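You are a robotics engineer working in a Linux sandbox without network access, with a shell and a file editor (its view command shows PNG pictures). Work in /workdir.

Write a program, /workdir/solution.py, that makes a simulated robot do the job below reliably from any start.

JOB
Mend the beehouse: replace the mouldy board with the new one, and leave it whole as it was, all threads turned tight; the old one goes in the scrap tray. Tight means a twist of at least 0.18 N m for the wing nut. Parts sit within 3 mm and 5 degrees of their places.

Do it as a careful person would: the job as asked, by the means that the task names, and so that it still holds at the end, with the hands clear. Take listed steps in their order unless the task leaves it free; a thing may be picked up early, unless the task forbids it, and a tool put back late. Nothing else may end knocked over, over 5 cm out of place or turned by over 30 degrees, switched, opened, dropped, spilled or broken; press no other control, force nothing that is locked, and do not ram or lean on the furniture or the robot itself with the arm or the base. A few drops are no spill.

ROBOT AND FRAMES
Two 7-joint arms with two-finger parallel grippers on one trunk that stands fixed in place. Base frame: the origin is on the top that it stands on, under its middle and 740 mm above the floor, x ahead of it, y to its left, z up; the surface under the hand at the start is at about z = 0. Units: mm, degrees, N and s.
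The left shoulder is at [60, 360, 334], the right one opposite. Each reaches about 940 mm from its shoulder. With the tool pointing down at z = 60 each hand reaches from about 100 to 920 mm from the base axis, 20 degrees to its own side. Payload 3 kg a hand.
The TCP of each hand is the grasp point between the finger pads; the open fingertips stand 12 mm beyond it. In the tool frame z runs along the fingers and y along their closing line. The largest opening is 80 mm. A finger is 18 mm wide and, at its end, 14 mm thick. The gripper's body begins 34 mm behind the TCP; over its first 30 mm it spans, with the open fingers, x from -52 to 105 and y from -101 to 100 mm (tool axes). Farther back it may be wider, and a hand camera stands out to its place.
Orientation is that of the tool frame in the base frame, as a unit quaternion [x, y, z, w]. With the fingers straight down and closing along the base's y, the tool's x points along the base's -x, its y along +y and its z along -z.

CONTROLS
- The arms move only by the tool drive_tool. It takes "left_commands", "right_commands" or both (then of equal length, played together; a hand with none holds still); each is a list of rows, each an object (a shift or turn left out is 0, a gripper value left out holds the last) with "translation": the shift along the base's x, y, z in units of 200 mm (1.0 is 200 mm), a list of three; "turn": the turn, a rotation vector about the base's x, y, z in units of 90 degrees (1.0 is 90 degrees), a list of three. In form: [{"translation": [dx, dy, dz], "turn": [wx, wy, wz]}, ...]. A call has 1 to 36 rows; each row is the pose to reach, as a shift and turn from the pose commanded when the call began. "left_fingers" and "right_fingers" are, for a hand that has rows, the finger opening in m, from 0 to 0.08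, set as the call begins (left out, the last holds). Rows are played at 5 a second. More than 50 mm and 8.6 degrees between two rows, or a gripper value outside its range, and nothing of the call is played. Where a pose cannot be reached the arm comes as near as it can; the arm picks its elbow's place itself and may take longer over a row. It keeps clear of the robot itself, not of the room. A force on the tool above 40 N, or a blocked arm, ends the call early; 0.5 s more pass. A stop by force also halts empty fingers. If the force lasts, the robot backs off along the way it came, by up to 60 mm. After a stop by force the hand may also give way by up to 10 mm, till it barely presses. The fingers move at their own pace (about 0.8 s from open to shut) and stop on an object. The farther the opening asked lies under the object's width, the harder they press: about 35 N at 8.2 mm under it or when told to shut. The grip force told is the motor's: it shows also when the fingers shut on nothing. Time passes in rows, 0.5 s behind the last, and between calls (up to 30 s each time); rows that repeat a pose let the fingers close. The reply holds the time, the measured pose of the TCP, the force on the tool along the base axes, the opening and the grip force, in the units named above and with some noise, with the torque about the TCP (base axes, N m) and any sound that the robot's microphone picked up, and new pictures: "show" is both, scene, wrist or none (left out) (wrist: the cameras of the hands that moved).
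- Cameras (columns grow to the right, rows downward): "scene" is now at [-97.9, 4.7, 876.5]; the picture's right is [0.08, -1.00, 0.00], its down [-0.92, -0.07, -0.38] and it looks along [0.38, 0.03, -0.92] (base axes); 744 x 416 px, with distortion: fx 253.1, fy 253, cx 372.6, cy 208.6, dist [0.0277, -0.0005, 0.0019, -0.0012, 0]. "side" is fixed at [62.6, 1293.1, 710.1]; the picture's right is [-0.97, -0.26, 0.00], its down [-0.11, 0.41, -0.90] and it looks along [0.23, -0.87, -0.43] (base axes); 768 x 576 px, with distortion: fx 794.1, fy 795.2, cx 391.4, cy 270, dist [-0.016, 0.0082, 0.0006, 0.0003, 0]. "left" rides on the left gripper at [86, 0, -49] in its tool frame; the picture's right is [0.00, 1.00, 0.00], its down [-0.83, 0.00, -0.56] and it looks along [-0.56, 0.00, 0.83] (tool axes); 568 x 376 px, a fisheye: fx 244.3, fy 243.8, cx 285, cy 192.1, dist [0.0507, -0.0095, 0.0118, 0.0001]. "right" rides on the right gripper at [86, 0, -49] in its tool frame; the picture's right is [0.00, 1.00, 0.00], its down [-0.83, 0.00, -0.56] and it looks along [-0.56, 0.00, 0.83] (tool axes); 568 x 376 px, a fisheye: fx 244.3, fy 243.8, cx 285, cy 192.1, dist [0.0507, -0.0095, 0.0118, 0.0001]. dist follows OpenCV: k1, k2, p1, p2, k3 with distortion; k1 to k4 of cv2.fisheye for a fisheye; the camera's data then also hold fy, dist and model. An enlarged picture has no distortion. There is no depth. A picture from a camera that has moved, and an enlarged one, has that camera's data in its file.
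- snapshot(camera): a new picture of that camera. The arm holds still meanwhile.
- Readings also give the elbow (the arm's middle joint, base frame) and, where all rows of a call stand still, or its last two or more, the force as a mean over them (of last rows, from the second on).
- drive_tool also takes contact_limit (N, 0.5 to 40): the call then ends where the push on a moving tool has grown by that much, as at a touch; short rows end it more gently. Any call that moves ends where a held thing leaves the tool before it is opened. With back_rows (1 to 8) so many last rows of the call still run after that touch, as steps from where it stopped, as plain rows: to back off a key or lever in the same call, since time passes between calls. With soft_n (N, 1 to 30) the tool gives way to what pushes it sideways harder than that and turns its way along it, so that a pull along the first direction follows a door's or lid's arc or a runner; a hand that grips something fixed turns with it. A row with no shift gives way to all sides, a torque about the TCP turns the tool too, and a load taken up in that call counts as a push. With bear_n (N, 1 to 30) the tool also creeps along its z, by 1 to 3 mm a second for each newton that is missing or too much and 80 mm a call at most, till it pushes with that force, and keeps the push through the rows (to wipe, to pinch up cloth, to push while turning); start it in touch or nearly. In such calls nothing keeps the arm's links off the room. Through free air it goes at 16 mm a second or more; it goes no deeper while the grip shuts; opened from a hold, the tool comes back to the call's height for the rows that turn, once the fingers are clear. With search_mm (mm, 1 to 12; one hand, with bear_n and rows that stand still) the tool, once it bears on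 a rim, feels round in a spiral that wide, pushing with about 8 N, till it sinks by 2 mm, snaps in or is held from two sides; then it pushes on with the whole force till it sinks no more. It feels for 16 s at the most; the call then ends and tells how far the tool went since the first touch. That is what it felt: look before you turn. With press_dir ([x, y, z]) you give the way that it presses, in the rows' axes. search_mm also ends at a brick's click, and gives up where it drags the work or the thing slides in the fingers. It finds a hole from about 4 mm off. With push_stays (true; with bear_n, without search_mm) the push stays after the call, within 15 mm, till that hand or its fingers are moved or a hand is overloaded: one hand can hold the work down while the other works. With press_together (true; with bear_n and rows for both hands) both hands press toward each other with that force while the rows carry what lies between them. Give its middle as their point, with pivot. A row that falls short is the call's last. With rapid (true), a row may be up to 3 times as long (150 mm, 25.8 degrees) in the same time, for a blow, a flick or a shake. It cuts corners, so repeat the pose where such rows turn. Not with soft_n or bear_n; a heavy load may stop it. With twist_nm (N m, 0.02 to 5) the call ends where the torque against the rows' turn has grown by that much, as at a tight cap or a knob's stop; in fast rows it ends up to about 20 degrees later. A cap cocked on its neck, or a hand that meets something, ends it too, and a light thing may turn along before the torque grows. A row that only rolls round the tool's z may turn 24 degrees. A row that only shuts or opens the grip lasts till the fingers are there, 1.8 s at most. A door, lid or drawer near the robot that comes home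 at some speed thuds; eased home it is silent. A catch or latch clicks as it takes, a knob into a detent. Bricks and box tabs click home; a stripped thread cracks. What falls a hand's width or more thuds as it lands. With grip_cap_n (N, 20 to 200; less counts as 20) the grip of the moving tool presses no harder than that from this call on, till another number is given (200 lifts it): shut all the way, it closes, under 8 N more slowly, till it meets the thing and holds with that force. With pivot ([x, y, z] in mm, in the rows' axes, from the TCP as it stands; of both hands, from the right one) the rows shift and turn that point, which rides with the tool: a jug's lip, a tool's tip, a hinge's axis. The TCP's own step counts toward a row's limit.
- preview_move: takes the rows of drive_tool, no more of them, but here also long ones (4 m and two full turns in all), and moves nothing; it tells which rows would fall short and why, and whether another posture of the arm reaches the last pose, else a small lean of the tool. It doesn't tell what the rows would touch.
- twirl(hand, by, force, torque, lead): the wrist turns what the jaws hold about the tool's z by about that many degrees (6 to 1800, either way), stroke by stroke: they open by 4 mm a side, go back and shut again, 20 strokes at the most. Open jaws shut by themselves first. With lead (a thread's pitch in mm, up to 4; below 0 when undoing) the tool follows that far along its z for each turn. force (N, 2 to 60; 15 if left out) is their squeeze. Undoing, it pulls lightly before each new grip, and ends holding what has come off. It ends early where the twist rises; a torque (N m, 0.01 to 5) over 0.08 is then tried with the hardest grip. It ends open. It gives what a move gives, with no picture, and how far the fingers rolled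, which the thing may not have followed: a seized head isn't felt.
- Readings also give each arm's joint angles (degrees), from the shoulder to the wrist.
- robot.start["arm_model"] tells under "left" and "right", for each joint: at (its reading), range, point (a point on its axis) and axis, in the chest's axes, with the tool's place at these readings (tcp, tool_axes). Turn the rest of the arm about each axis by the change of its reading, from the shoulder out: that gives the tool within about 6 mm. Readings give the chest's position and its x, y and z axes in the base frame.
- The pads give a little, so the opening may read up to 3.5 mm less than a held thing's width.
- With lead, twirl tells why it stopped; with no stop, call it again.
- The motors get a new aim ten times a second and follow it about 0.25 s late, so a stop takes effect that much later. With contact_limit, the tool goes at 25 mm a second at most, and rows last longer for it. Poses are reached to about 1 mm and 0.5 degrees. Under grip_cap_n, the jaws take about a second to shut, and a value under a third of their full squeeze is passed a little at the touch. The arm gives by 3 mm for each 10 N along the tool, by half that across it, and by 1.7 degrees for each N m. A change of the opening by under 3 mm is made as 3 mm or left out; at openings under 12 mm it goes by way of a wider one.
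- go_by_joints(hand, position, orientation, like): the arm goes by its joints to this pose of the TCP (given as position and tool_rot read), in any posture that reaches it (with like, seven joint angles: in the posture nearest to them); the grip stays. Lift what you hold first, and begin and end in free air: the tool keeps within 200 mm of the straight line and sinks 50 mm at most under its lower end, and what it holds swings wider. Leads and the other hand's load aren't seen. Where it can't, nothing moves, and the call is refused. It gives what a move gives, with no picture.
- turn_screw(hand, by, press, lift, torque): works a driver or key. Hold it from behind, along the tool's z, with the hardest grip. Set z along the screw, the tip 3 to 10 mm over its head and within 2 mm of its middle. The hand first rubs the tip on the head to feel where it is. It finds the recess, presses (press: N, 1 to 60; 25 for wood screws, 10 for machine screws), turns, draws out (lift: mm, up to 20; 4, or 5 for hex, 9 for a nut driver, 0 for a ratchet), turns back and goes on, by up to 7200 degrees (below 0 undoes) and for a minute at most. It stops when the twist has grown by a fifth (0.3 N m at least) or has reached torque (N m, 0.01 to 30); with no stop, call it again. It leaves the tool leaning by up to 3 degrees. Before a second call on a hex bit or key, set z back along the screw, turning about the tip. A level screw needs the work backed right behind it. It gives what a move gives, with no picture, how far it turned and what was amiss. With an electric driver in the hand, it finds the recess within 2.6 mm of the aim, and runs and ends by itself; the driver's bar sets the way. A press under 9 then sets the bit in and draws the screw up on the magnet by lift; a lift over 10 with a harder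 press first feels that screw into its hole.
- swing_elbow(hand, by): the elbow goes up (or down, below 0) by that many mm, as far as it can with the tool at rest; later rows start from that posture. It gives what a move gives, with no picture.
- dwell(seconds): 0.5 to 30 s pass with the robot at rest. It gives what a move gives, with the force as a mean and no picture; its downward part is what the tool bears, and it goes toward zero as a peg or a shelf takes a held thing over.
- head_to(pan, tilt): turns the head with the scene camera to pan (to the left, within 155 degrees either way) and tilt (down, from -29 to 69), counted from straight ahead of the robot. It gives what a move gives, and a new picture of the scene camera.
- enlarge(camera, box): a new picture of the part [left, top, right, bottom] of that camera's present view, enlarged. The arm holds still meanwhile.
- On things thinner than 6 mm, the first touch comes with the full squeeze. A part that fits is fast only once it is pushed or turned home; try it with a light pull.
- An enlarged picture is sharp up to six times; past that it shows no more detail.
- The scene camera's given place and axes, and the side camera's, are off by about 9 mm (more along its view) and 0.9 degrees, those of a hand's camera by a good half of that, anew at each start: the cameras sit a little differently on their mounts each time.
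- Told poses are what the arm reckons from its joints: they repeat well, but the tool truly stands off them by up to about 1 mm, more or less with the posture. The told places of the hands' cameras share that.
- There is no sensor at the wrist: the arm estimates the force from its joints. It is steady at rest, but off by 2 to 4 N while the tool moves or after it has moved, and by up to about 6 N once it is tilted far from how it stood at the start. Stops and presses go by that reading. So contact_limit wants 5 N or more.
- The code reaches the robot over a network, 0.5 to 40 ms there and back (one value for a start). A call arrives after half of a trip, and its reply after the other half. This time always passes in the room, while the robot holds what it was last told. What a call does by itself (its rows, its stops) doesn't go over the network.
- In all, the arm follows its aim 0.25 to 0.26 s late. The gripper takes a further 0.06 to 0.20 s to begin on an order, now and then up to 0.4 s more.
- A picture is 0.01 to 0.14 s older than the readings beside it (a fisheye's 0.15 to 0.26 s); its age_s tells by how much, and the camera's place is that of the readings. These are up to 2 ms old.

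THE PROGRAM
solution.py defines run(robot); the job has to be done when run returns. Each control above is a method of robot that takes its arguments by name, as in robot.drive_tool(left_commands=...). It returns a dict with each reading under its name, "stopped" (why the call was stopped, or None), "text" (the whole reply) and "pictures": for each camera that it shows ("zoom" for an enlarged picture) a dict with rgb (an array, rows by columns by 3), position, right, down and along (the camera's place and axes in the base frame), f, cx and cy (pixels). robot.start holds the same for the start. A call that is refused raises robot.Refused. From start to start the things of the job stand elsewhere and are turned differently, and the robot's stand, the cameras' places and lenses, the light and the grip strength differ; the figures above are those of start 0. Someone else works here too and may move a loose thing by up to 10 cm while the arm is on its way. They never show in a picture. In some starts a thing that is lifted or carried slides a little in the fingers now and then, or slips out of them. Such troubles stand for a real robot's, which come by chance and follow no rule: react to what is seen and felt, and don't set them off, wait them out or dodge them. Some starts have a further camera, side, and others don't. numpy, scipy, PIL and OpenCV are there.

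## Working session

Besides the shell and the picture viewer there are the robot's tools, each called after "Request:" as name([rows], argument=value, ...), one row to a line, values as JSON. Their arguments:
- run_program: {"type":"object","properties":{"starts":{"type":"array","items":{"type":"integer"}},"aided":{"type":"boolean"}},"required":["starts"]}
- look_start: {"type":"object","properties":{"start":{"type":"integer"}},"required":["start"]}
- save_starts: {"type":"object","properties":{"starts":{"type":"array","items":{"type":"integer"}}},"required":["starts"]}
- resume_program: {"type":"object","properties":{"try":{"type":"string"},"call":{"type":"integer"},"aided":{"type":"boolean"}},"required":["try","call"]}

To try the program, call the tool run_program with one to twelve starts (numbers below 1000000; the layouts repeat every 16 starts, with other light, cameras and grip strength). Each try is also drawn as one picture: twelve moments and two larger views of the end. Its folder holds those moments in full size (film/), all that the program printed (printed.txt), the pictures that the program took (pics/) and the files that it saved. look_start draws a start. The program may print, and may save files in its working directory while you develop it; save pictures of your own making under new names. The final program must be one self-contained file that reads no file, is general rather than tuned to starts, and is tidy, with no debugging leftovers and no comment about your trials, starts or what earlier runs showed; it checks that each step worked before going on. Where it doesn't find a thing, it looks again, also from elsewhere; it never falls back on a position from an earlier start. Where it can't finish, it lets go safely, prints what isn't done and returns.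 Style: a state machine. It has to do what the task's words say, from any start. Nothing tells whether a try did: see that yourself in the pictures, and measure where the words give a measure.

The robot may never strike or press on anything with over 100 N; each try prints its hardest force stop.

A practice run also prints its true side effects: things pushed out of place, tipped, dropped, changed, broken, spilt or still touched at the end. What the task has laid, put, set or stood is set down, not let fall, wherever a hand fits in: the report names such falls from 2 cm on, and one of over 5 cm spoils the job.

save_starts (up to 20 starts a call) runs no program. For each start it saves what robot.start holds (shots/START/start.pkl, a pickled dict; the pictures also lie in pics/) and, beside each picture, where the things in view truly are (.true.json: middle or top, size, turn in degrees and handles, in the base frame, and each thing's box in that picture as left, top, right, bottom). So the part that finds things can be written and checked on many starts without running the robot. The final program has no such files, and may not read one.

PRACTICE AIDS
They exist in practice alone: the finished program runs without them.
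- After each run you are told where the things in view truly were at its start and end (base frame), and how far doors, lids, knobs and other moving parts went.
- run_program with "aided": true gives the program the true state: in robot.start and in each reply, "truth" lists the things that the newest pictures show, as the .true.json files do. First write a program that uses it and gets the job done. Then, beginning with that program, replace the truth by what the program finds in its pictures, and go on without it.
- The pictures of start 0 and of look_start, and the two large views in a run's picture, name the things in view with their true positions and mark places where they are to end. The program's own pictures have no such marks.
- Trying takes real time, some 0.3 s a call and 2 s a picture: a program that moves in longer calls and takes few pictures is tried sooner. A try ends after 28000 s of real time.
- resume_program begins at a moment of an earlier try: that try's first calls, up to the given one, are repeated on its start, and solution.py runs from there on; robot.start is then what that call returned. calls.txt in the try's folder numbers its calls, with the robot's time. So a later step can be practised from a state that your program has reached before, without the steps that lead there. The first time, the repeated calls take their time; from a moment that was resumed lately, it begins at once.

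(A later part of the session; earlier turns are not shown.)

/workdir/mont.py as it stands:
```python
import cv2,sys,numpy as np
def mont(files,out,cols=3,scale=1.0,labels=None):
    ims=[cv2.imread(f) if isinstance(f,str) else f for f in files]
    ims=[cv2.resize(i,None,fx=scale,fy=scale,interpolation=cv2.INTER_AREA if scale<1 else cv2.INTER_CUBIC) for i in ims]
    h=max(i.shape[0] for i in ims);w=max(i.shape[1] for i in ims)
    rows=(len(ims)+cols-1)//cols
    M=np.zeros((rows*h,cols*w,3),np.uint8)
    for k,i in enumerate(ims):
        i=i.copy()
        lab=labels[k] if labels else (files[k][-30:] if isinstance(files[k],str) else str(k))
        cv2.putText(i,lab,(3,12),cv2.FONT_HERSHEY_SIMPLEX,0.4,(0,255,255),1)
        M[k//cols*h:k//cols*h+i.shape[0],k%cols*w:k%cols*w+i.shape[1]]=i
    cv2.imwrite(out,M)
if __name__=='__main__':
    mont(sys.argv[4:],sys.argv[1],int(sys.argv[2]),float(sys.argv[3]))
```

Request:
run_program(starts=[0], aided=true)

```text
start 0: the program ran to its end; ended at 15 s after 17 calls; force stops 0; side effects: none; picture: runs/002_start0/film.png
truly, at the start (base frame, mm): blue nest board middle [285.0, 170.0, 30.0], turned -90.0 degrees; white nest board middle [285.0, 170.0, 46.0], turned -90.0 degrees; red nest board middle [285.0, 170.0, 62.0], turned -90.0 degrees; new board middle [267.0, 373.0, 8.0], turned -178.0 degrees; green nest board middle [285.0, 170.0, 94.0], turned -90.0 degrees; orange nest board middle [285.0, 170.0, 110.0], turned -90.0 degrees; nest roof middle [285.0, 170.0, 133.0], turned -90.0 degrees; wing nut middle [240.0, 170.0, 158.0], turned -90.0 degrees; wing nut middle [330.0, 170.0, 158.0], turned -90.0 degrees; mouldy board middle [285.0, 170.0, 78.0], turned -90.0 degrees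; scrap tray top [208.0, -84.0, 4.0], turned -75.0 degrees; leaflet middle [600.0, 98.0, 133.0], turned -88.0 degrees
truly, at the end (base frame, mm): blue nest board middle [285.0, 170.0, 30.0], turned -90.0 degrees; white nest board middle [285.0, 170.0, 46.0], turned -90.0 degrees; red nest board middle [285.0, 170.0, 62.0], turned -90.0 degrees; new board middle [267.0, 373.0, 8.0], turned -178.0 degrees; green nest board middle [285.0, 170.0, 94.0], turned -90.0 degrees; orange nest board middle [285.0, 170.0, 110.0], turned -90.0 degrees; nest roof middle [285.0, 170.0, 133.0], turned -90.0 degrees; wing nut middle [240.0, 170.0, 158.0], turned -90.0 degrees; wing nut middle [330.0, 170.0, 158.0], turned -90.0 degrees; mouldy board middle [285.0, 170.0, 78.0], turned -90.0 degrees; scrap tray top [208.0, -84.0, 4.0], turned -75.0 degrees; slate foot middle [285.0, 170.0, 81.0], turned -90.0 degrees; leaflet middle [600.0, 98.0, 133.0], turned -88.0 degrees
0.0, -140.0]
chest position: [-0.1, 0.1, 333.9]
chest axes: [[1.0, 0.0, 0.0], [0.0, 1.0, 0.0], [0.0, 0.0, 1.0]]
head pan, tilt: [4.3, 67.6]
t: 11.0
left_position: [275.7, 218.2, 369.9]
left_tool_rot: [0.001, 1.0, -0.001, 0.001]
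left_contact_force: [1.4, -1.3, 0.1]
left_torque: [0.02, 0.02, -0.06]
left_finger_gap: 80.0
left_grip_force: 0.0
left_joint angles: [-26.1, -78.9, 38.7, 155.5, 38.5, 98.2, -11.0]
left_elbow: [-185.0, 183.0, 457.9]
right_position: [400.4, -299.9, 400.2]
right_tool_rot: [0.0, 1.0, 0.0, 0.0]
right_contact_force: [-0.8, -0.6, 0.8]
right_torque: [0.13, -0.11, -0.04]
right_finger_gap: 80.0
right_grip_force: 0.0
right_joint angles: [25.0, -39.9, -12.1, 144.5, -8.0, 75.0, 17.7]
right_elbow: [-60.0, -434.9, 628.2]
left joints allow a turn about the tool's z of: [300.0, -50.0]
chest position: [-0.1, 0.1, 333.9]
chest axes: [[1.0, 0.0, 0.0], [0.0, 1.0, 0.0], [0.0, 0.0, 1.0]]
head pan, tilt: [4.3, 67.6]
t: 14.0
left_position: [276.7, 378.2, 369.9]
left_tool_rot: [0.708, 0.706, 0.0, 0.0]
left_contact_force: [2.5, -2.7, 1.6]
left_torque: [0.3, 0.16, 0.2]
left_finger_gap: 80.0
left_grip_force: 0.0
left_joint angles: [-9.7, -67.7, 3.6, 162.9, 3.3, 84.8, -98.8]
left_elbow: [-197.0, 311.3, 529.9]
right_position: [400.4, -299.9, 400.2]
right_tool_rot: [0.0, 1.0, 0.0, 0.0]
right_contact_force: [-0.8, -0.5, 0.8]
right_torque: [0.12, -0.09, -0.04]
right_finger_gap: 80.0
right_grip_force: 0.0
right_joint angles: [25.0, -39.9, -12.1, 144.5, -8.0, 74.9, 17.7]
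right_elbow: [-60.0, -434.9, 628.2]
left joints allow a turn about the tool's z of: [170.0, -120.0]
chest position: [-0.1, 0.1, 333.9]
chest axes: [[1.0, 0.0, 0.0], [0.0, 1.0, 0.0], [0.0, 0.0, 1.0]]
head pan, tilt: [4.3, 67.6]
t: 15.1
left_position: [320.5, 348.1, 270.0]
left_tool_rot: [0.706, 0.708, 0.001, -0.003]
left_contact_force: [0.1, -3.2, -0.5]
left_torque: [0.24, 0.02, -0.19]
left_finger_gap: 80.0
left_grip_force: 0.1
left_joint angles: [-6.8, -53.7, 10.7, 171.6, 9.4, 62.1, -94.8]
left_elbow: [-143.2, 320.0, 587.0]
right_position: [400.3, -299.9, 400.2]
right_tool_rot: [0.0, 1.0, 0.0, 0.0]
right_contact_force: [-0.8, -0.6, 0.9]
right_torque: [0.09, -0.1, -0.06]
right_finger_gap: 80.0
right_grip_force: 0.1
right_joint angles: [25.0, -39.9, -12.1, 144.5, -8.0, 74.9, 17.7]
right_elbow: [-60.0, -434.9, 628.2]
left joints allow a turn about the tool's z of: [170.0, -190.0]
chest position: [-0.1, 0.1, 333.9]
chest axes: [[1.0, 0.0, 0.0], [0.0, 1.0, 0.0], [0.0, 0.0, 1.0]]
head pan, tilt: [4.3, 67.6]
```

```bash
cd /workdir; ls -R runs | head -80; cat runs/002_start0/calls.txt | cut -c1-250; grep -v -e '^right_' -e '^chest' -e '^head' runs/002_start0/printed.txt
```

```text
runs:
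002_start0

runs/002_start0:
calls.txt
film
film.png
pics
printed.txt
solution.py

runs/002_start0/film:
00_0s.png
01_0s.png
02_6s.png
03_6s.png
04_6s.png
05_9s.png
06_9s.png
07_14s.png
08_14s.png
09_14s.png
10_15s.png
11_15s.png

runs/002_start0/pics:
000_left.json
000_left.png
000_right.json
000_right.png
000_scene.json
000_scene.png
000_side.json
000_side.png
001_zoom.json
001_zoom.png
002_zoom.json
002_zoom.png
003_zoom.json
003_zoom.png
004_zoom.json
004_zoom.png
005_zoom.json
005_zoom.png
006_zoom.json
006_zoom.png
007_zoom.json
007_zoom.png
009_left.json
009_left.png
011_zoom.json
011_zoom.png
013_left.json
013_left.png
013_scene.json
013_scene.png
014_left.json
014_left.png
015_zoom.json
015_zoom.png
017_left.json
017_left.png
019_left.json
019_left.png
1 0.2 s enlarge
2 0.2 s enlarge
3 0.3 s enlarge
4 0.3 s enlarge
5 0.4 s enlarge
6 0.4 s enlarge
7 0.5 s enlarge
8 3.0 s drive_tool
9 5.6 s drive_tool
10 5.6 s enlarge
11 6.8 s drive_tool
12 8.9 s drive_tool
13 9.8 s drive_tool
14 9.9 s enlarge
15 11.0 s drive_tool
16 14.0 s drive_tool
17 15.1 s drive_tool
/workdir/runs/002_start0 ['.link', 'solution.py', 'printed.txt', 'pics']
dict_keys(['stopped', 'text', 't', 'left_position', 'left_tool_rot', 'left_contact_force', 'left_torque', 'left_finger_gap', 'left_grip_force', 'left_joint angles', 'left_elbow', 'right_position', 'right_tool_rot', 'right_contact_force', 'right_torque', 'right_finger_gap', 'right_grip_force', 'right_joint angles', 'right_elbow', 'chest position', 'chest axes', 'head pan, tilt', 'truth', 'pictures', 'arm_model'])
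4.00 times; it has an f, cx and cy of its own
{'position': array([-97.9,   4.7, 876.5]), 'right': array([ 0.0754, -0.9972,  0.    ]), 'down': array([-0.9219, -0.0697, -0.3811]), 'along': array([ 0.38  ,  0.0287, -0.9245]), 'f': 1011.6, 'cx': 421.6, 'cy': 590.6, 'age_s': 0.114, 'rgb': (417, 744, 3)}
{'position': array([  62.6, 1293.1,  710.1]), 'right': array([-0.9665, -0.2566,  0.    ]), 'down': array([-0.1097,  0.4133, -0.904 ]), 'along': array([ 0.232 , -0.8737, -0.4276]), 'f': 3270.6, 'cx': 204.4, 'cy': 102.9, 'age_s': 0.129, 'rgb': (576, 768, 3)}
t: 3.0
left_position: [398.3, 543.9, 399.3]
left_tool_rot: [0.001, 1.0, -0.001, 0.0]
left_contact_force: [-0.2, -1.0, -0.4]
left_torque: [0.14, -0.01, 0.06]
left_finger_gap: 80.0
left_grip_force: 0.0
left_joint angles: [-25.8, -31.3, -2.3, 139.3, -1.2, 72.0, -27.5]
left_elbow: [-26.0, 322.1, 647.0]
right joints allow a turn about the tool's z of: [170.0, -280.0]
t: 5.6
left_position: [305.9, 421.1, 220.1]
left_tool_rot: [0.001, 1.0, 0.0, 0.0]
left_contact_force: [0.5, -2.4, 1.9]
left_torque: [0.33, 0.09, 0.05]
left_finger_gap: 80.0
left_grip_force: 0.3
left_joint angles: [-57.8, -69.5, 54.2, 173.8, 52.6, 73.3, -52.6]
left_elbow: [-32.0, 88.1, 490.0]
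left hand out of reach, approached as far as the arm can: row 6 (row 6: the arm would meet the robot's body; short by 10.0 mm and 0.0 degrees)
left joints allow a turn about the tool's z of: [150.0, 0.0]
{'position': array([220.7, 420.8, 269.1]), 'right': array([ 4.e-04,  1.e+00, -0.e+00]), 'down': array([ 8.257e-01, -3.000e-04,  5.642e-01]), 'along': array([ 5.642e-01, -3.000e-04, -8.257e-01]), 'f': 410.1, 'cx': 283.8, 'cy': 418.3, 'age_s': 0.174, 'rgb': (568, 568, 3)}
t: 6.8
left_position: [305.6, 421.2, 329.5]
left_tool_rot: [0.001, 1.0, -0.001, 0.002]
left_contact_force: [1.4, -2.0, 0.9]
left_torque: [0.07, 0.2, -0.07]
left_finger_gap: 80.0
left_grip_force: 0.0
left_joint angles: [-61.3, -73.9, 37.9, 162.6, 36.3, 87.8, -50.9]
left_elbow: [-32.9, 85.0, 484.0]
left joints allow a turn about the tool's z of: [250.0, -190.0]
t: 8.9
left_position: [275.5, 218.7, 329.8]
left_tool_rot: [0.0, 1.0, 0.002, 0.0]
left_contact_force: [3.0, -2.8, 2.9]
left_torque: [0.26, 0.35, -0.02]
left_finger_gap: 80.0
left_grip_force: 0.0
left_joint angles: [-23.8, -80.3, 43.3, 160.7, 42.5, 94.4, -10.7]
left_elbow: [-193.1, 186.1, 446.1]
left joints allow a turn about the tool's z of: [300.0, -70.0]
t: 9.8
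left_position: [276.1, 218.8, 270.4]
left_tool_rot: [0.001, 1.0, 0.0, -0.001]
left_contact_force: [3.5, -0.5, -0.7]
left_torque: [0.03, 0.42, 0.06]
left_finger_gap: 80.0
left_grip_force: 0.0
left_joint angles: [-20.7, -80.4, 51.8, 167.4, 50.8, 88.4, -11.0]
left_elbow: [-201.2, 192.0, 437.0]
left joints allow a turn about the tool's z of: [290.0, -140.0]
t: 11.0
left_position: [275.7, 218.2, 369.9]
left_tool_rot: [0.001, 1.0, -0.001, 0.001]
left_contact_force: [1.4, -1.3, 0.1]
left_torque: [0.02, 0.02, -0.06]
left_finger_gap: 80.0
left_grip_force: 0.0
left_joint angles: [-26.1, -78.9, 38.7, 155.5, 38.5, 98.2, -11.0]
left_elbow: [-185.0, 183.0, 457.9]
left joints allow a turn about the tool's z of: [300.0, -50.0]
t: 14.0
left_position: [276.7, 378.2, 369.9]
left_tool_rot: [0.708, 0.706, 0.0, 0.0]
left_contact_force: [2.5, -2.7, 1.6]
left_torque: [0.3, 0.16, 0.2]
left_finger_gap: 80.0
left_grip_force: 0.0
left_joint angles: [-9.7, -67.7, 3.6, 162.9, 3.3, 84.8, -98.8]
left_elbow: [-197.0, 311.3, 529.9]
left joints allow a turn about the tool's z of: [170.0, -120.0]
t: 15.1
left_position: [320.5, 348.1, 270.0]
left_tool_rot: [0.706, 0.708, 0.001, -0.003]
left_contact_force: [0.1, -3.2, -0.5]
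left_torque: [0.24, 0.02, -0.19]
left_finger_gap: 80.0
left_grip_force: 0.1
left_joint angles: [-6.8, -53.7, 10.7, 171.6, 9.4, 62.1, -94.8]
left_elbow: [-143.2, 320.0, 587.0]
left joints allow a turn about the tool's z of: [170.0, -190.0]
```

```bash
cd /workdir; P=runs/002_start0/pics; python3 mont.py v/a.png 2 1 $P/001_zoom.png $P/006_zoom.png $P/007_zoom.png $P/011_zoom.png; python3 - <<'E'
import cv2
from mont import mont
P='/workdir/runs/002_start0/pics/'
ims=[cv2.rotate(cv2.imread(P+f'00{k}_zoom.png'),cv2.ROTATE_180) for k in (5,4,3,2)]
mont(ims,'/workdir/v/b.png',2,1.3)
E
python3 mont.py v/c.png 2 1.3 $P/013_left.png $P/014_left.png $P/015_zoom.png $P/019_left.png
```

```text
(no output)
```

View /workdir/v/a.png

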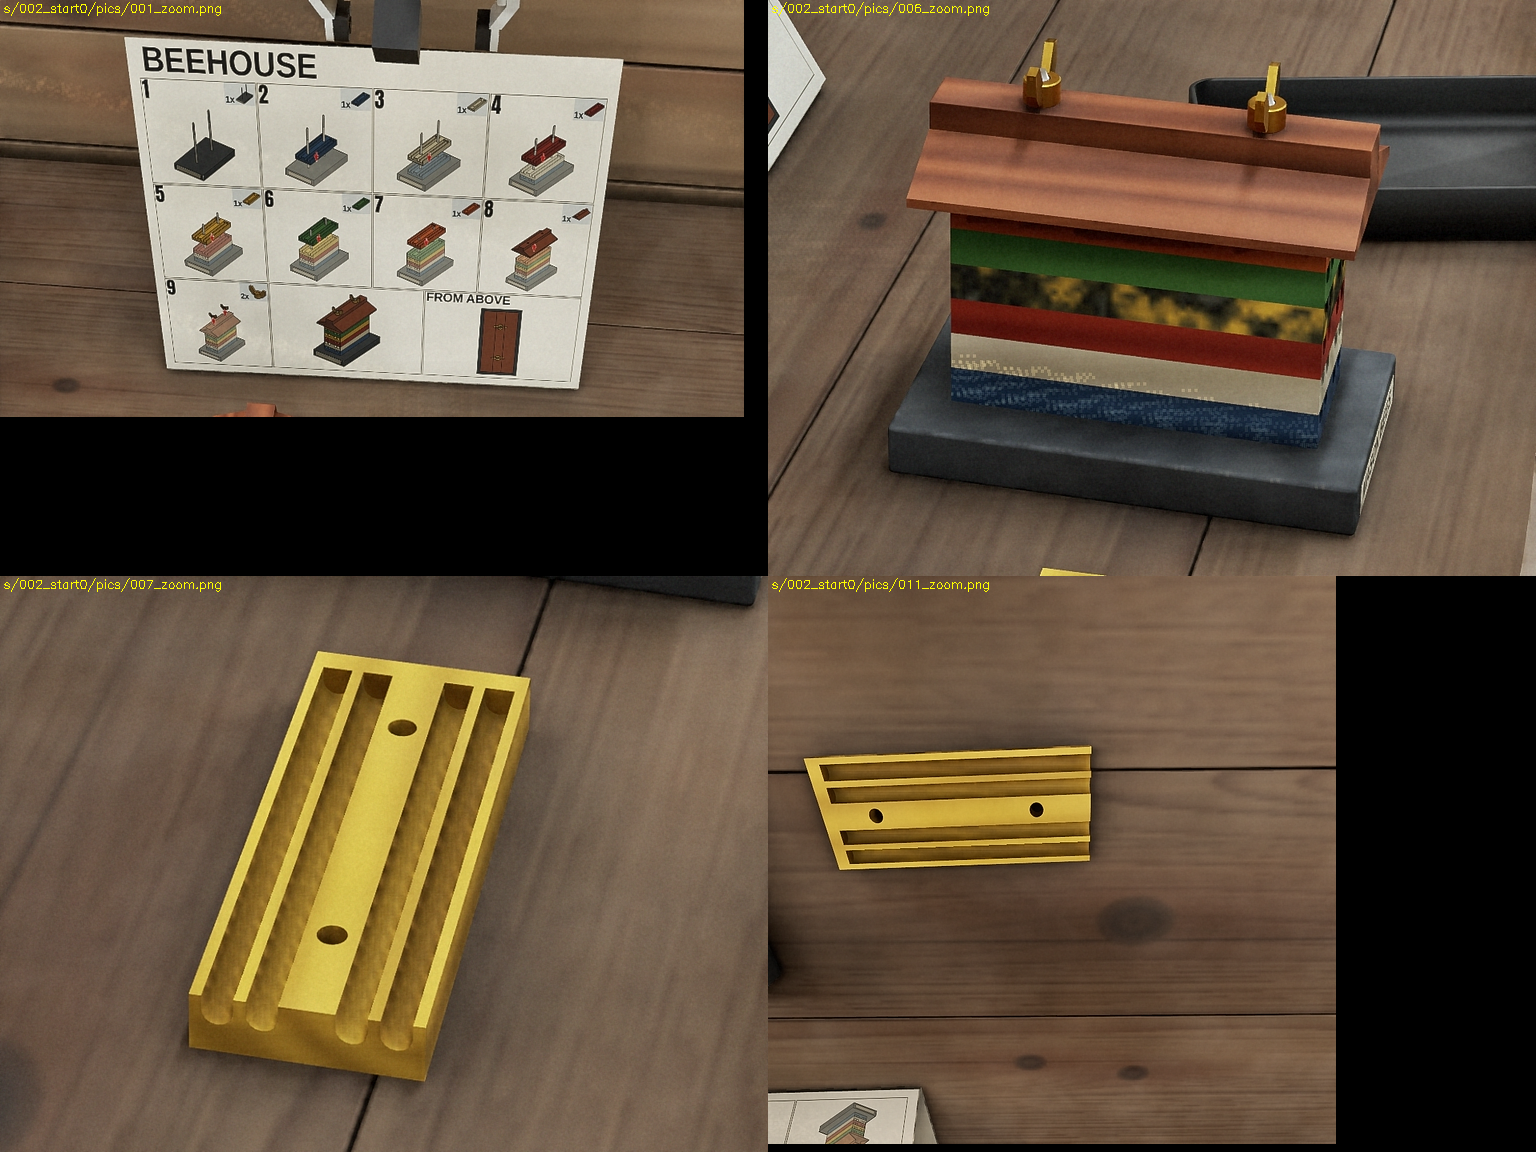

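View /workdir/v/b.png

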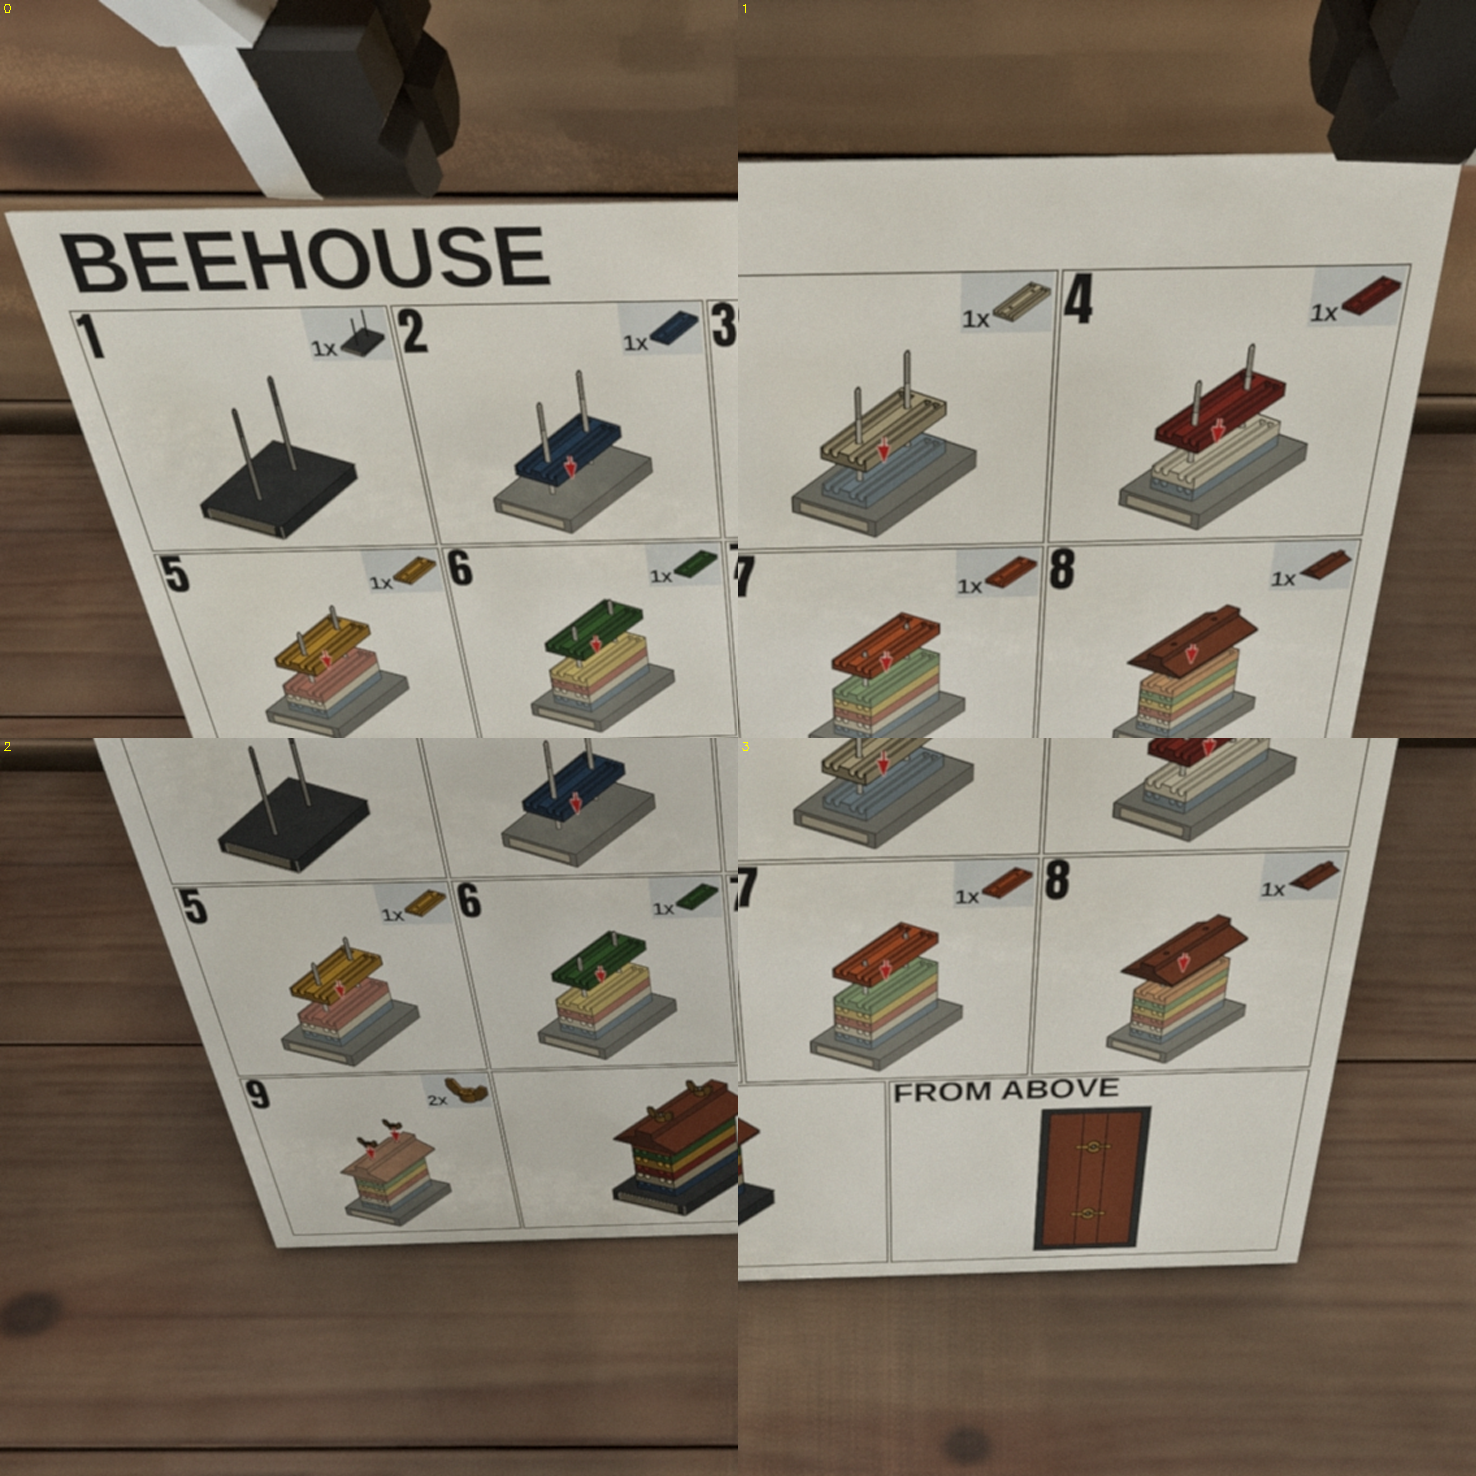

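```bash
cd /workdir; cat > solution.py <<'E'
import numpy as np, cv2, pickle, os, time
from scipy.spatial.transform import Rotation as R

DOWN = R.from_quat([0,1,0,0])
class H:
    def __init__(s, robot, side):
        s.r=robot; s.side=side
        s.p=np.array(robot.start[side+'_position'],float); s.R=R.from_quat(robot.start[side+'_tool_rot'])
    def go(s,p,Rt=None,step=45,**kw):
        p=np.array(p,float); Rt=Rt or s.R
        d=p-s.p; w=(Rt*s.R.inv()).as_rotvec(degrees=True)
        n=int(max(1,np.ceil(np.linalg.norm(d)/step),np.ceil(np.linalg.norm(w)/8)))
        rows=[{'translation':list(d*k/n/200),'turn':list(w*k/n/90)} for k in range(1,n+1)]
        o=s.r.drive_tool(**{s.side+'_commands':rows},**kw)
        s.p=p;s.R=Rt
        print('\n'.join(l for l in o['text'].split('\n') if not l.startswith(('chest','head','right_'))))
        return o
def run(robot):
    L=H(robot,'left'); Rr=H(robot,'right')
    c=robot.start['pictures']['side']
    def zoom(p,r=110):
        d=np.array(p)-c['position']; z=d@c['along']
        u=c['cx']+c['f']*(d@c['right'])/z; v=c['cy']+c['f']*(d@c['down'])/z
        h=r*c['f']/z
        robot.enlarge(camera='side',box=[int(max(0,u-h*1.33)),int(max(0,v-h)),int(min(768,u+h*1.33)),int(min(576,v+h))])
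    Rr.go([400,-300,400])
    P=np.array([330,680,300.])
    v=P-c['position']; v/=np.linalg.norm(v)
    h=np.cross(v,[0,0,1]); h/=np.linalg.norm(h); dn=np.cross(v,h)
    print(v,h,dn)
    # seen along tool y
    M=np.stack([np.cross(-v,dn),-v,dn],1); L.go(P,R.from_matrix(M),show='both'); zoom(P-50*dn)
    M=np.stack([v,np.cross(dn,v),dn],1); L.go(P,R.from_matrix(M)); zoom(P-50*dn)
    M=np.stack([np.cross(-v,dn),-v,dn],1); L.go(P,R.from_matrix(M))
    M=np.stack([-v,np.cross(dn,-v),dn],1); L.go(P,R.from_matrix(M),left_fingers=0.058); zoom(P-50*dn)
    M=np.stack([np.cross(-v,dn),-v,dn],1); L.go(P,R.from_matrix(M))
    M=np.stack([np.cross(-v,dn),-dn,-v],1); L.go(P,R.from_matrix(M)); zoom(P+50*v)
    o=robot.snapshot(camera='left')
    print(robot.preview_move(right_commands=[{'translation':[-0.5,3.6,-1.9]}])['text'])
    o=robot.preview_move(right_commands=[{'translation':[-0.5,2.5,-1.0]}]); print(o)
E
```

```text
(no output)
```

Request:
run_program(starts=[0], aided=true)

```text
start 0: the program ran to its end; ended at 19 s after 14 calls; force stops 0; side effects: none; picture: runs/003_start0/film.png
truly, at the start (base frame, mm): blue nest board middle [285.0, 170.0, 30.0], turned -90.0 degrees; white nest board middle [285.0, 170.0, 46.0], turned -90.0 degrees; red nest board middle [285.0, 170.0, 62.0], turned -90.0 degrees; new board middle [267.0, 373.0, 8.0], turned -178.0 degrees; green nest board middle [285.0, 170.0, 94.0], turned -90.0 degrees; orange nest board middle [285.0, 170.0, 110.0], turned -90.0 degrees; nest roof middle [285.0, 170.0, 133.0], turned -90.0 degrees; wing nut middle [240.0, 170.0, 158.0], turned -90.0 degrees; wing nut middle [330.0, 170.0, 158.0], turned -90.0 degrees; mouldy board middle [285.0, 170.0, 78.0],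 turned -90.0 degrees; scrap tray top [208.0, -84.0, 4.0], turned -75.0 degrees; leaflet middle [600.0, 98.0, 133.0], turned -88.0 degrees
truly, at the end (base frame, mm): blue nest board middle [285.0, 170.0, 30.0], turned -90.0 degrees; white nest board middle [285.0, 170.0, 46.0], turned -90.0 degrees; red nest board middle [285.0, 170.0, 62.0], turned -90.0 degrees; new board middle [267.0, 373.0, 8.0], turned -178.0 degrees; green nest board middle [285.0, 170.0, 94.0], turned -90.0 degrees; orange nest board middle [285.0, 170.0, 110.0], turned -90.0 degrees; nest roof middle [285.0, 170.0, 133.0], turned -90.0 degrees; wing nut middle [240.0, 170.0, 158.0], turned -90.0 degrees; wing nut middle [330.0, 170.0, 158.0], turned -90.0 degrees; mouldy board middle [285.0, 170.0, 78.0], turned -90.0 degrees; scrap tray top [208.0, -84.0, 4.0], turned -75.0 degrees
267, -0.055]
left_contact_force: [1.4, -2.6, 1.2]
left_torque: [0.33, 0.32, -0.13]
left_finger_gap: 58.0
left_grip_force: 0.0
left_joint angles: [-46.8, -23.7, 5.8, 152.1, -38.6, 48.0, 7.8]
left_elbow: [30.0, 316.0, 656.0]
left joints allow a turn about the tool's z of: [230.0, -180.0]
t: 18.9
left_position: [331.0, 680.0, 299.9]
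left_tool_rot: [-0.1, 0.48, 0.854, -0.175]
left_contact_force: [0.8, 1.5, -1.4]
left_torque: [0.36, 0.7, -0.26]
left_finger_gap: 58.0
left_grip_force: 0.0
left_joint angles: [-51.8, 19.9, 33.3, 148.4, -99.4, 131.4, 71.1]
left_elbow: [202.0, 467.3, 607.9]
left joints allow a turn about the tool's z of: [280.0, -50.0]
right hand would fall short: row 1 (row 1: the arm would meet the other arm; short by 84.0 mm and 0.0 degrees; no clear posture reaches the last pose from here; it does with the tool turned by [30.0, 0.0, 0.0] degrees about the base axes)
{'stopped': None, 'text': 'every row is in reach', 'every row is in reach': '', 'truth': [{'name': 'blue nest board', 'centre': [285.0, 170.0, 30.0], 'size': [58.0, 150.0, 16.0], 'yaw': -90.0, 'tilt': 0, 'foot_top_z': [22.0, 38.0]}, {'name': 'white nest board', 'centre': [285.0, 170.0, 46.0], 'size': [58.0, 150.0, 16.0], 'yaw': -90.0, 'tilt': 0, 'foot_top_z': [38.0, 54.0]}, {'name': 'red nest board', 'centre': [285.0, 170.0, 62.0], 'size': [58.0, 150.0, 16.0], 'yaw': -90.0, 'tilt': 0, 'foot_top_z': [54.0, 70.0]}, {'name': 'new board', 'centre': [267.0, 373.0, 8.0], 'size': [58.0, 150.0, 16.0], 'yaw': -178.0, 'tilt': 0, 'foot_top_z': [0.0, 16.0]}, {'name': 'green nest board', 'centre': [285.0, 170.0, 94.0], 'size': [58.0, 150.0, 16.0], 'yaw': -90.0, 'tilt': 0, 'foot_top_z': [86.0, 102.0]}, {'name': 'orange nest board', 'centre': [285.0, 170.0, 110.0], 'size': [58.0, 150.0, 16.0], 'yaw': -90.0, 'tilt': 0, 'foot_top_z': [102.0, 118.0]}, {'name': 'nest roof', 'centre': [285.0, 170.0, 133.0], 'size': [92.0, 176.0, 30.0], 'yaw': -90.0, 'tilt': 0, 'foot_top_z': [118.0, 148.0]}, {'name': 'wing nut', 'centre': [240.0, 170.0, 158.0], 'size': [36.0, 15.0, 20.0], 'yaw': -90.0, 'tilt': 0, 'foot_top_z': [148.0, 168.0]}, {'name': 'wing nut',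 'centre': [330.0, 170.0, 158.0], 'size': [36.0, 15.0, 20.0], 'yaw': -90.0, 'tilt': 0, 'foot_top_z': [148.0, 168.0]}, {'name': 'mouldy board', 'centre': [285.0, 170.0, 78.0], 'size': [58.0, 150.0, 16.0], 'yaw': -90.0, 'tilt': 0, 'foot_top_z': [70.0, 86.0]}, {'name': 'scrap tray', 'top': [208.0, -84.0, 4.0], 'size': [110.0, 200.0], 'yaw': -75.0}], 'pictures': {}}
```

```bash
cd /workdir; P=runs/003_start0/pics; ls $P | grep png; grep -e position -e tool_rot -e reach runs/003_start0/printed.txt | grep -v chest | cut -c1-200; python3 mont.py v/a.png 2 1 $P/*_zoom.png
```

```text
000_left.png
000_right.png
000_scene.png
000_side.png
002_left.png
002_scene.png
003_zoom.png
005_zoom.png
009_zoom.png
013_zoom.png
014_left.png
left_position: [398.4, 544.0, 399.3]
left_tool_rot: [0.001, 1.0, -0.001, 0.0]
left_position: [329.8, 680.2, 299.8]
left_tool_rot: [-0.198, 0.942, 0.265, -0.054]
left_position: [330.1, 680.1, 300.6]
left_tool_rot: [0.806, -0.525, -0.227, -0.152]
left_position: [330.3, 679.9, 299.5]
left_tool_rot: [-0.195, 0.943, 0.264, -0.054]
left_position: [330.7, 680.3, 299.4]
left_tool_rot: [0.529, 0.804, 0.149, -0.227]
left_position: [330.3, 680.2, 299.5]
left_tool_rot: [-0.197, 0.942, 0.267, -0.055]
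left_position: [331.0, 680.0, 299.9]
left_tool_rot: [-0.1, 0.48, 0.854, -0.175]
right hand would fall short: row 1 (row 1: the arm would meet the other arm; short by 84.0 mm and 0.0 degrees; no clear posture reaches the last pose from here; it does with the tool turned by [30.0, 
{'stopped': None, 'text': 'every row is in reach', 'every row is in reach': '', 'truth': [{'name': 'blue nest board', 'centre': [285.0, 170.0, 30.0], 'size': [58.0, 150.0, 16.0], 'yaw': -90.0, 'tilt':
```

View /workdir/v/a.png

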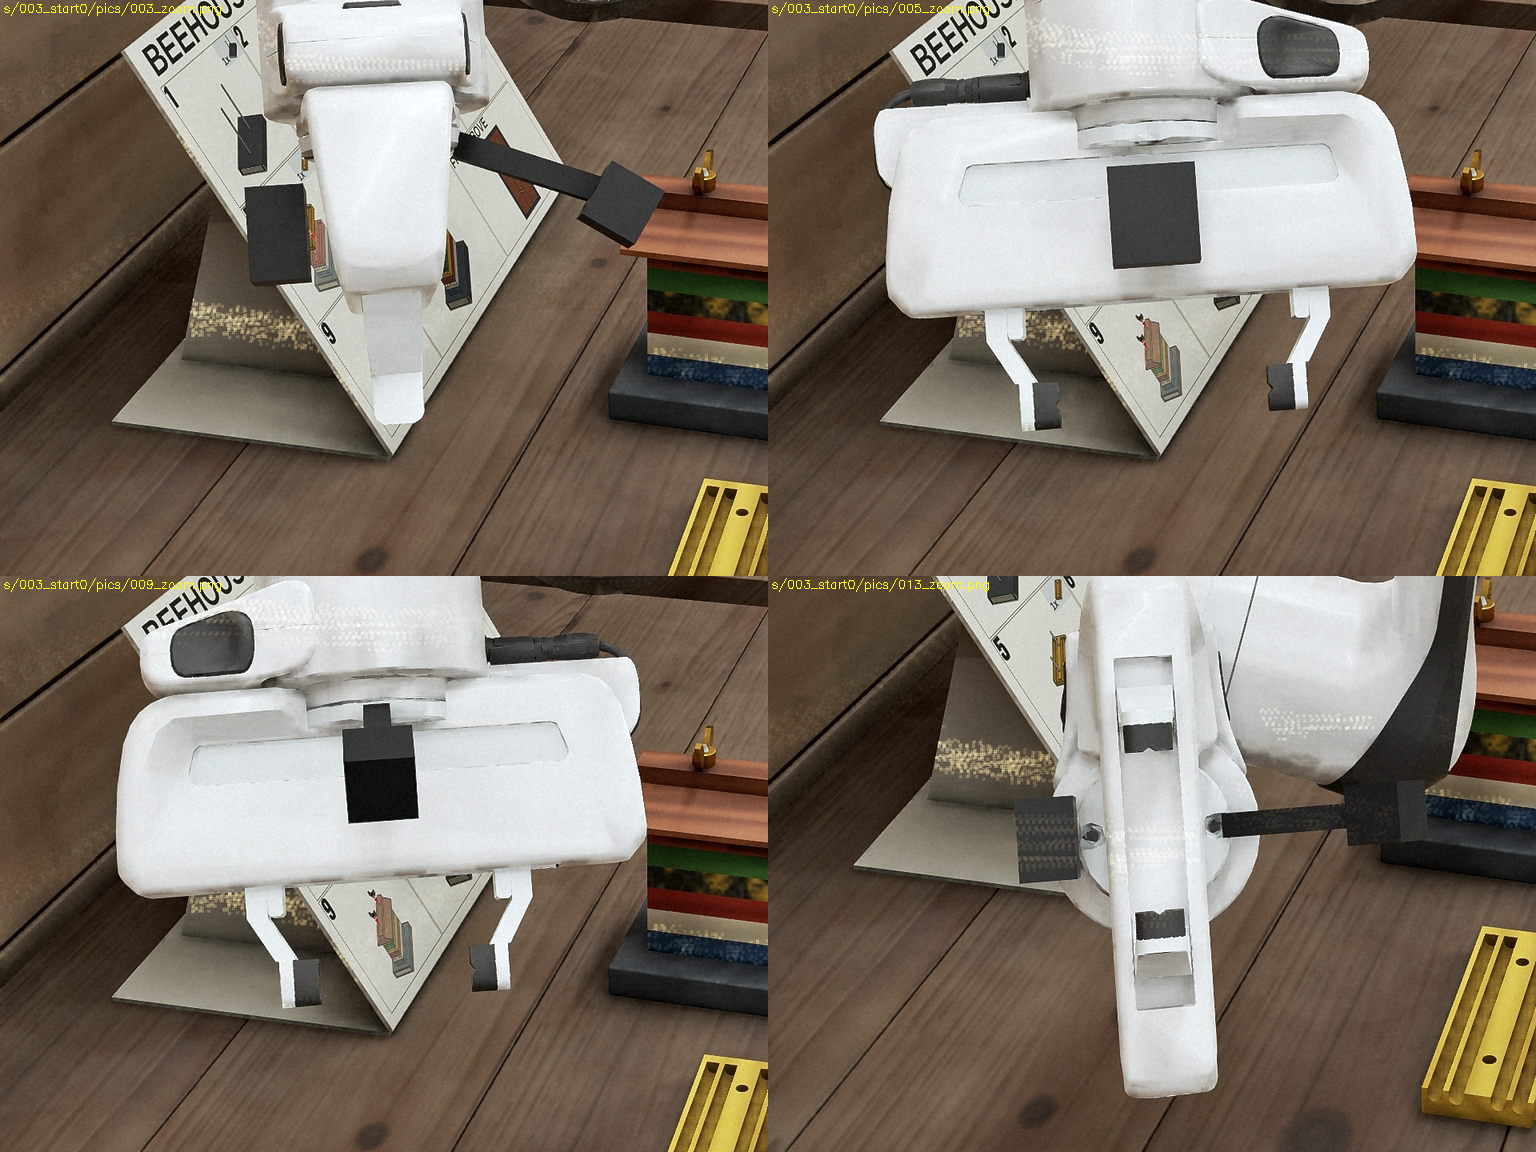

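```bash
cd /workdir; cat > dev.py <<'E'
import numpy as np, cv2, pickle, os, time
from scipy.spatial.transform import Rotation as R
np.set_printoptions(precision=2,suppress=True,linewidth=160)
DOWN = R.from_quat([0,1,0,0])
def rot(yaw,pitch=0):
    return R.from_euler('z',yaw,degrees=True)*DOWN*R.from_euler('y',pitch,degrees=True)
KEYS=('t:','left_','right_','chest','head')
class H:
    def __init__(s, robot, side):
        s.r=robot; s.side=side; s.take(robot.start,False)
    def take(s,o,pr=True,tag=''):
        s.o=o
        s.p=np.array(o[s.side+'_position'],float); s.R=R.from_quat(o[s.side+'_tool_rot'])
        s.q=np.array(o[s.side+'_joint angles'])
        if pr:
            e=(s.R*DOWN.inv()).as_euler('ZYX',degrees=True)
            print(tag,o['t'],s.side[0],s.p,e,'F',o[s.side+'_contact_force'],'T',o[s.side+'_torque'],'gap',o[s.side+'_finger_gap'],o[s.side+'_grip_force'],'q',s.q.round(0),'|',' / '.join(l for l in o['text'].split('\n') if not l.startswith(KEYS) and 'joints allow' not in l))
        return o
    def go(s,p=None,Rt=None,step=40,astep=8,grip=None,hold=0,tag='',**kw):
        p=s.p if p is None else np.array(p,float)
        d=p-s.p; w=np.zeros(3) if Rt is None else (Rt*s.R.inv()).as_rotvec(degrees=True)
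        return s.by(d,w,step,astep,grip,hold,tag,**kw)
    def by(s,d=(0,0,0),w=(0,0,0),step=40,astep=8,grip=None,hold=0,tag='',**kw):
        d=np.array(d,float);w=np.array(w,float)
        n=int(max(1,np.ceil(np.linalg.norm(d)/step),np.ceil(np.linalg.norm(w)/astep)))
        rows=[{'translation':list(d*k/n/200),'turn':list(w*k/n/90)} for k in list(range(1,n+1))+[n]*hold]
        if grip is not None: kw[s.side+'_fingers']=grip/1000
        return s.take(s.r.drive_tool(**{s.side+'_commands':rows},**kw),tag=tag)
    def zoom(s,p,r,cam=None):
        return zoom(s.r,cam or s.side,p,r,s)
def proj(c,p):
    d=np.array(p,float)-c['position']; x,y,z=d@c['right'],d@c['down'],d@c['along']
    if c.get('model')=='fisheye':
        rr=np.hypot(x,y); th=np.arctan2(rr,z); k=c['dist']; td=th*(1+k[0]*th**2+k[1]*th**4+k[2]*th**6+k[3]*th**8)
        return c['cx']+c['f']*td*x/rr, c['cy']+c['fy']*td*y/rr, np.linalg.norm(d)
    return c['cx']+c['f']*x/z,c['cy']+c['f']*y/z,z
def zoom(robot,cam,p,r,h=None):
    c=robot.snapshot(camera=cam)['pictures'][cam]
    u,v,z=proj(c,p); k=r*c['f']/z; Hh,W=c['rgb'].shape[:2]
    return robot.enlarge(camera=cam,box=[int(max(0,u-k)),int(max(0,v-k)),int(min(W,u+k)),int(min(Hh,v+k))])
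def truth(o,*names):
    for t in o.get('truth',[]):
        if any(n in t['name'] for n in names): print('   TRUTH',t['name'],t.get('centre',t.get('top')),'yaw',t['yaw'],'tilt',t.get('tilt'))
E
cat > solution.py <<'E'
import sys; sys.path.insert(0,'/workdir')
from dev import *
def run(robot):
    L=H(robot,'left'); A=H(robot,'right')
    L.go([300,700,400])
    A.go([330,170,330],rot(0))
    A.go([330,170,230],rot(0),show='wrist')
    A.zoom([240,170,158],25)
    A.go([240,150,200],rot(90,-30),show='wrist')
    A.zoom([240,170,158],22)
    A.go([270,170,200],rot(0,-30),show='wrist')
    A.zoom([240,170,158],22)
    A.go([240,170,200],rot(0),grip=50)
    A.go([240,170,200],rot(0))
    A.go([240,170,163],rot(0),step=10,show='wrist')
    A.go([240,170,163],rot(0))
    A.zoom([240,170,158],35)
    A.zoom([240,170,158],45,'side')
    o=A.take(robot.twirl(hand='right',by=-360,force=30,lead=-1.0)); truth(robot.snapshot(camera='right'),'nut','foot')
    A.zoom([240,170,158],45,'side')
    o=A.take(robot.twirl(hand='right',by=-360,force=30,lead=-1.0)); truth(robot.snapshot(camera='right'),'nut','foot')
    A.zoom([240,170,158],45,'side')
E
```

```text
(no output)
```

Request:
run_program(starts=[0], aided=true)

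```text
start 0: the program ran to its end; ended at 76 s after 27 calls; force stops 0; side effects: none; picture: runs/004_start0/film.png
truly, at the start (base frame, mm): blue nest board middle [285.0, 170.0, 30.0], turned -90.0 degrees; white nest board middle [285.0, 170.0, 46.0], turned -90.0 degrees; red nest board middle [285.0, 170.0, 62.0], turned -90.0 degrees; new board middle [267.0, 373.0, 8.0], turned -178.0 degrees; green nest board middle [285.0, 170.0, 94.0], turned -90.0 degrees; orange nest board middle [285.0, 170.0, 110.0], turned -90.0 degrees; nest roof middle [285.0, 170.0, 133.0], turned -90.0 degrees; wing nut middle [240.0, 170.0, 158.0], turned -90.0 degrees; wing nut middle [330.0, 170.0, 158.0], turned -90.0 degrees; mouldy board middle [285.0, 170.0, 78.0], turned -90.0 degrees; scrap tray top [208.0, -84.0, 4.0], turned -75.0 degrees; leaflet middle [600.0, 98.0, 133.0], turned -88.0 degrees
truly, at the end (base frame, mm): blue nest board middle [285.0, 170.0, 30.0], turned -90.0 degrees; white nest board middle [285.0, 170.0, 46.0], turned -90.0 degrees; red nest board middle [285.0, 170.0, 62.0], turned -90.0 degrees; new board middle [267.0, 373.0, 8.0], turned -178.0 degrees; green nest board middle [285.0, 170.0, 94.0], turned -90.0 degrees; orange nest board middle [285.0, 170.0, 110.0], turned -90.0 degrees; nest roof middle [285.0, 170.0, 133.0], turned -90.0 degrees; wing nut middle [240.0, 170.0, 160.0], turned -90.0 degrees; wing nut middle [330.0, 170.0, 158.0], turned -90.0 degrees; mouldy board middle [285.0, 170.0, 78.0], turned -90.0 degrees; scrap tray top [208.0, -84.0, 4.0], turned -75.0 degrees; slate foot middle [285.0, 170.0, 81.0], turned -90.0 degrees; scrap tray middle [208.0, -84.0, 14.0], turned -75.0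 degrees; leaflet middle [600.0, 98.0, 133.0], turned -88.0 degrees
 1.8 l [300.  700.  399.3] [-0.11 -0.   -0.11] F [0.0, -0.5, -0.5] T [-0.05, -0.11, 0.02] gap 80.0 0.1 q [-33. -27. -19. 134.  -9.  72. -47.] | 
 3.7 r [329.5 169.9 330.4] [ 0.    0.   -0.11] F [-0.3, -1.0, 1.8] T [0.11, -0.02, 0.01] gap 80.0 0.1 q [ 49.   8.  14. 108.  -2.  64.  65.] | 
 4.9 r [330.7 170.7 230.4] [0. 0. 0.] F [-0.2, -0.5, 0.3] T [0.05, -0.02, -0.16] gap 80.0 0.1 q [ 50.  15.  14. 115.  -5.  50.  66.] | 
 7.9 r [239.5 150.3 199.2] [ 90.04 -30.18   0.16] F [-0.4, -0.3, 0.7] T [0.19, 0.01, -0.15] gap 80.0 0.0 q [ 22.   9.  53. 144.  41.   3. -58.] | 
 11.2 r [269.7 169.5 199.8] [  0.19 -29.55  -0.29] F [-2.4, 0.0, 1.7] T [-0.2, -0.21, 0.16] gap 80.0 0.0 q [132.  23. -60. 128. -17.  33.  89.] | 
 12.6 r [240.6 169.9 200.5] [-0.34 -0.23  0.12] F [-0.5, 0.3, 1.0] T [-0.08, 0.01, 0.03] gap 49.9 0.0 q [111.  16. -41. 124.  14.  45.  62.] | 
 13.4 r [240.4 170.1 199.4] [ 0.34 -0.11  0.11] F [-0.4, 0.5, 2.9] T [-0.06, 0.07, 0.01] gap 49.9 0.0 q [111.  16. -41. 124.  14.  45.  61.] | 
 14.7 r [239.7 169.9 163.6] [-0.23  0.34  0.11] F [-0.8, -0.2, 2.2] T [0.05, -0.1, 0.0] gap 49.9 0.1 q [110.  20. -40. 124.  20.  41.  58.] | 
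 15.4 r [240.3 169.9 162.4] [-0.23 -0.34 -0.46] F [-2.0, -1.1, 2.1] T [0.11, -0.13, 0.09] gap 49.9 0.1 q [111.  21. -40. 124.  19.  42.  58.] | 
 40.9 r [240.4 170.2 163.3] [180.     0.34  -0.23] F [-0.4, 0.3, 2.9] T [-0.01, 0.04, 0.05] gap 54.3 0.0 q [  64.   16.    7.  125.   -4.   39. -106.] | fingers rolled: -360.0 / strokes: 3
   TRUTH wing nut [240.0, 170.0, 159.0] yaw -90.0 tilt 0
   TRUTH wing nut [330.0, 170.0, 158.0] yaw -90.0 tilt 0
   TRUTH slate foot [285.0, 170.0, 81.0] yaw -90.0 tilt 0
 76.2 r [240.2 169.9 164. ] [-179.77    0.46   -0.69] F [-1.8, -0.9, 1.5] T [0.17, -0.15, 0.05] gap 54.3 0.1 q [  48.   17.   24.  126.  -11.   39. -101.] | fingers rolled: -360.0 / strokes: 4
   TRUTH wing nut [240.0, 170.0, 160.0] yaw -90.0 tilt 0
   TRUTH wing nut [330.0, 170.0, 158.0] yaw -90.0 tilt 0
   TRUTH slate foot [285.0, 170.0, 81.0] yaw -90.0 tilt 0
```

```bash
cd /workdir; P=runs/004_start0/pics; ls $P | grep png | tr '\n' ' '; python3 mont.py v/a.png 3 0.9 $(ls $P/*_zoom.png | head -6)
```

```text
000_left.png 000_right.png 000_scene.png 000_side.png 003_right.png 004_right.png 005_zoom.png 006_right.png 008_right.png 009_zoom.png 010_right.png 011_right.png 012_zoom.png 016_right.png 018_right.png 019_zoom.png 020_side.png 021_zoom.png 024_right.png 025_side.png 026_zoom.png 029_right.png 030_side.png 031_zoom.png 
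```

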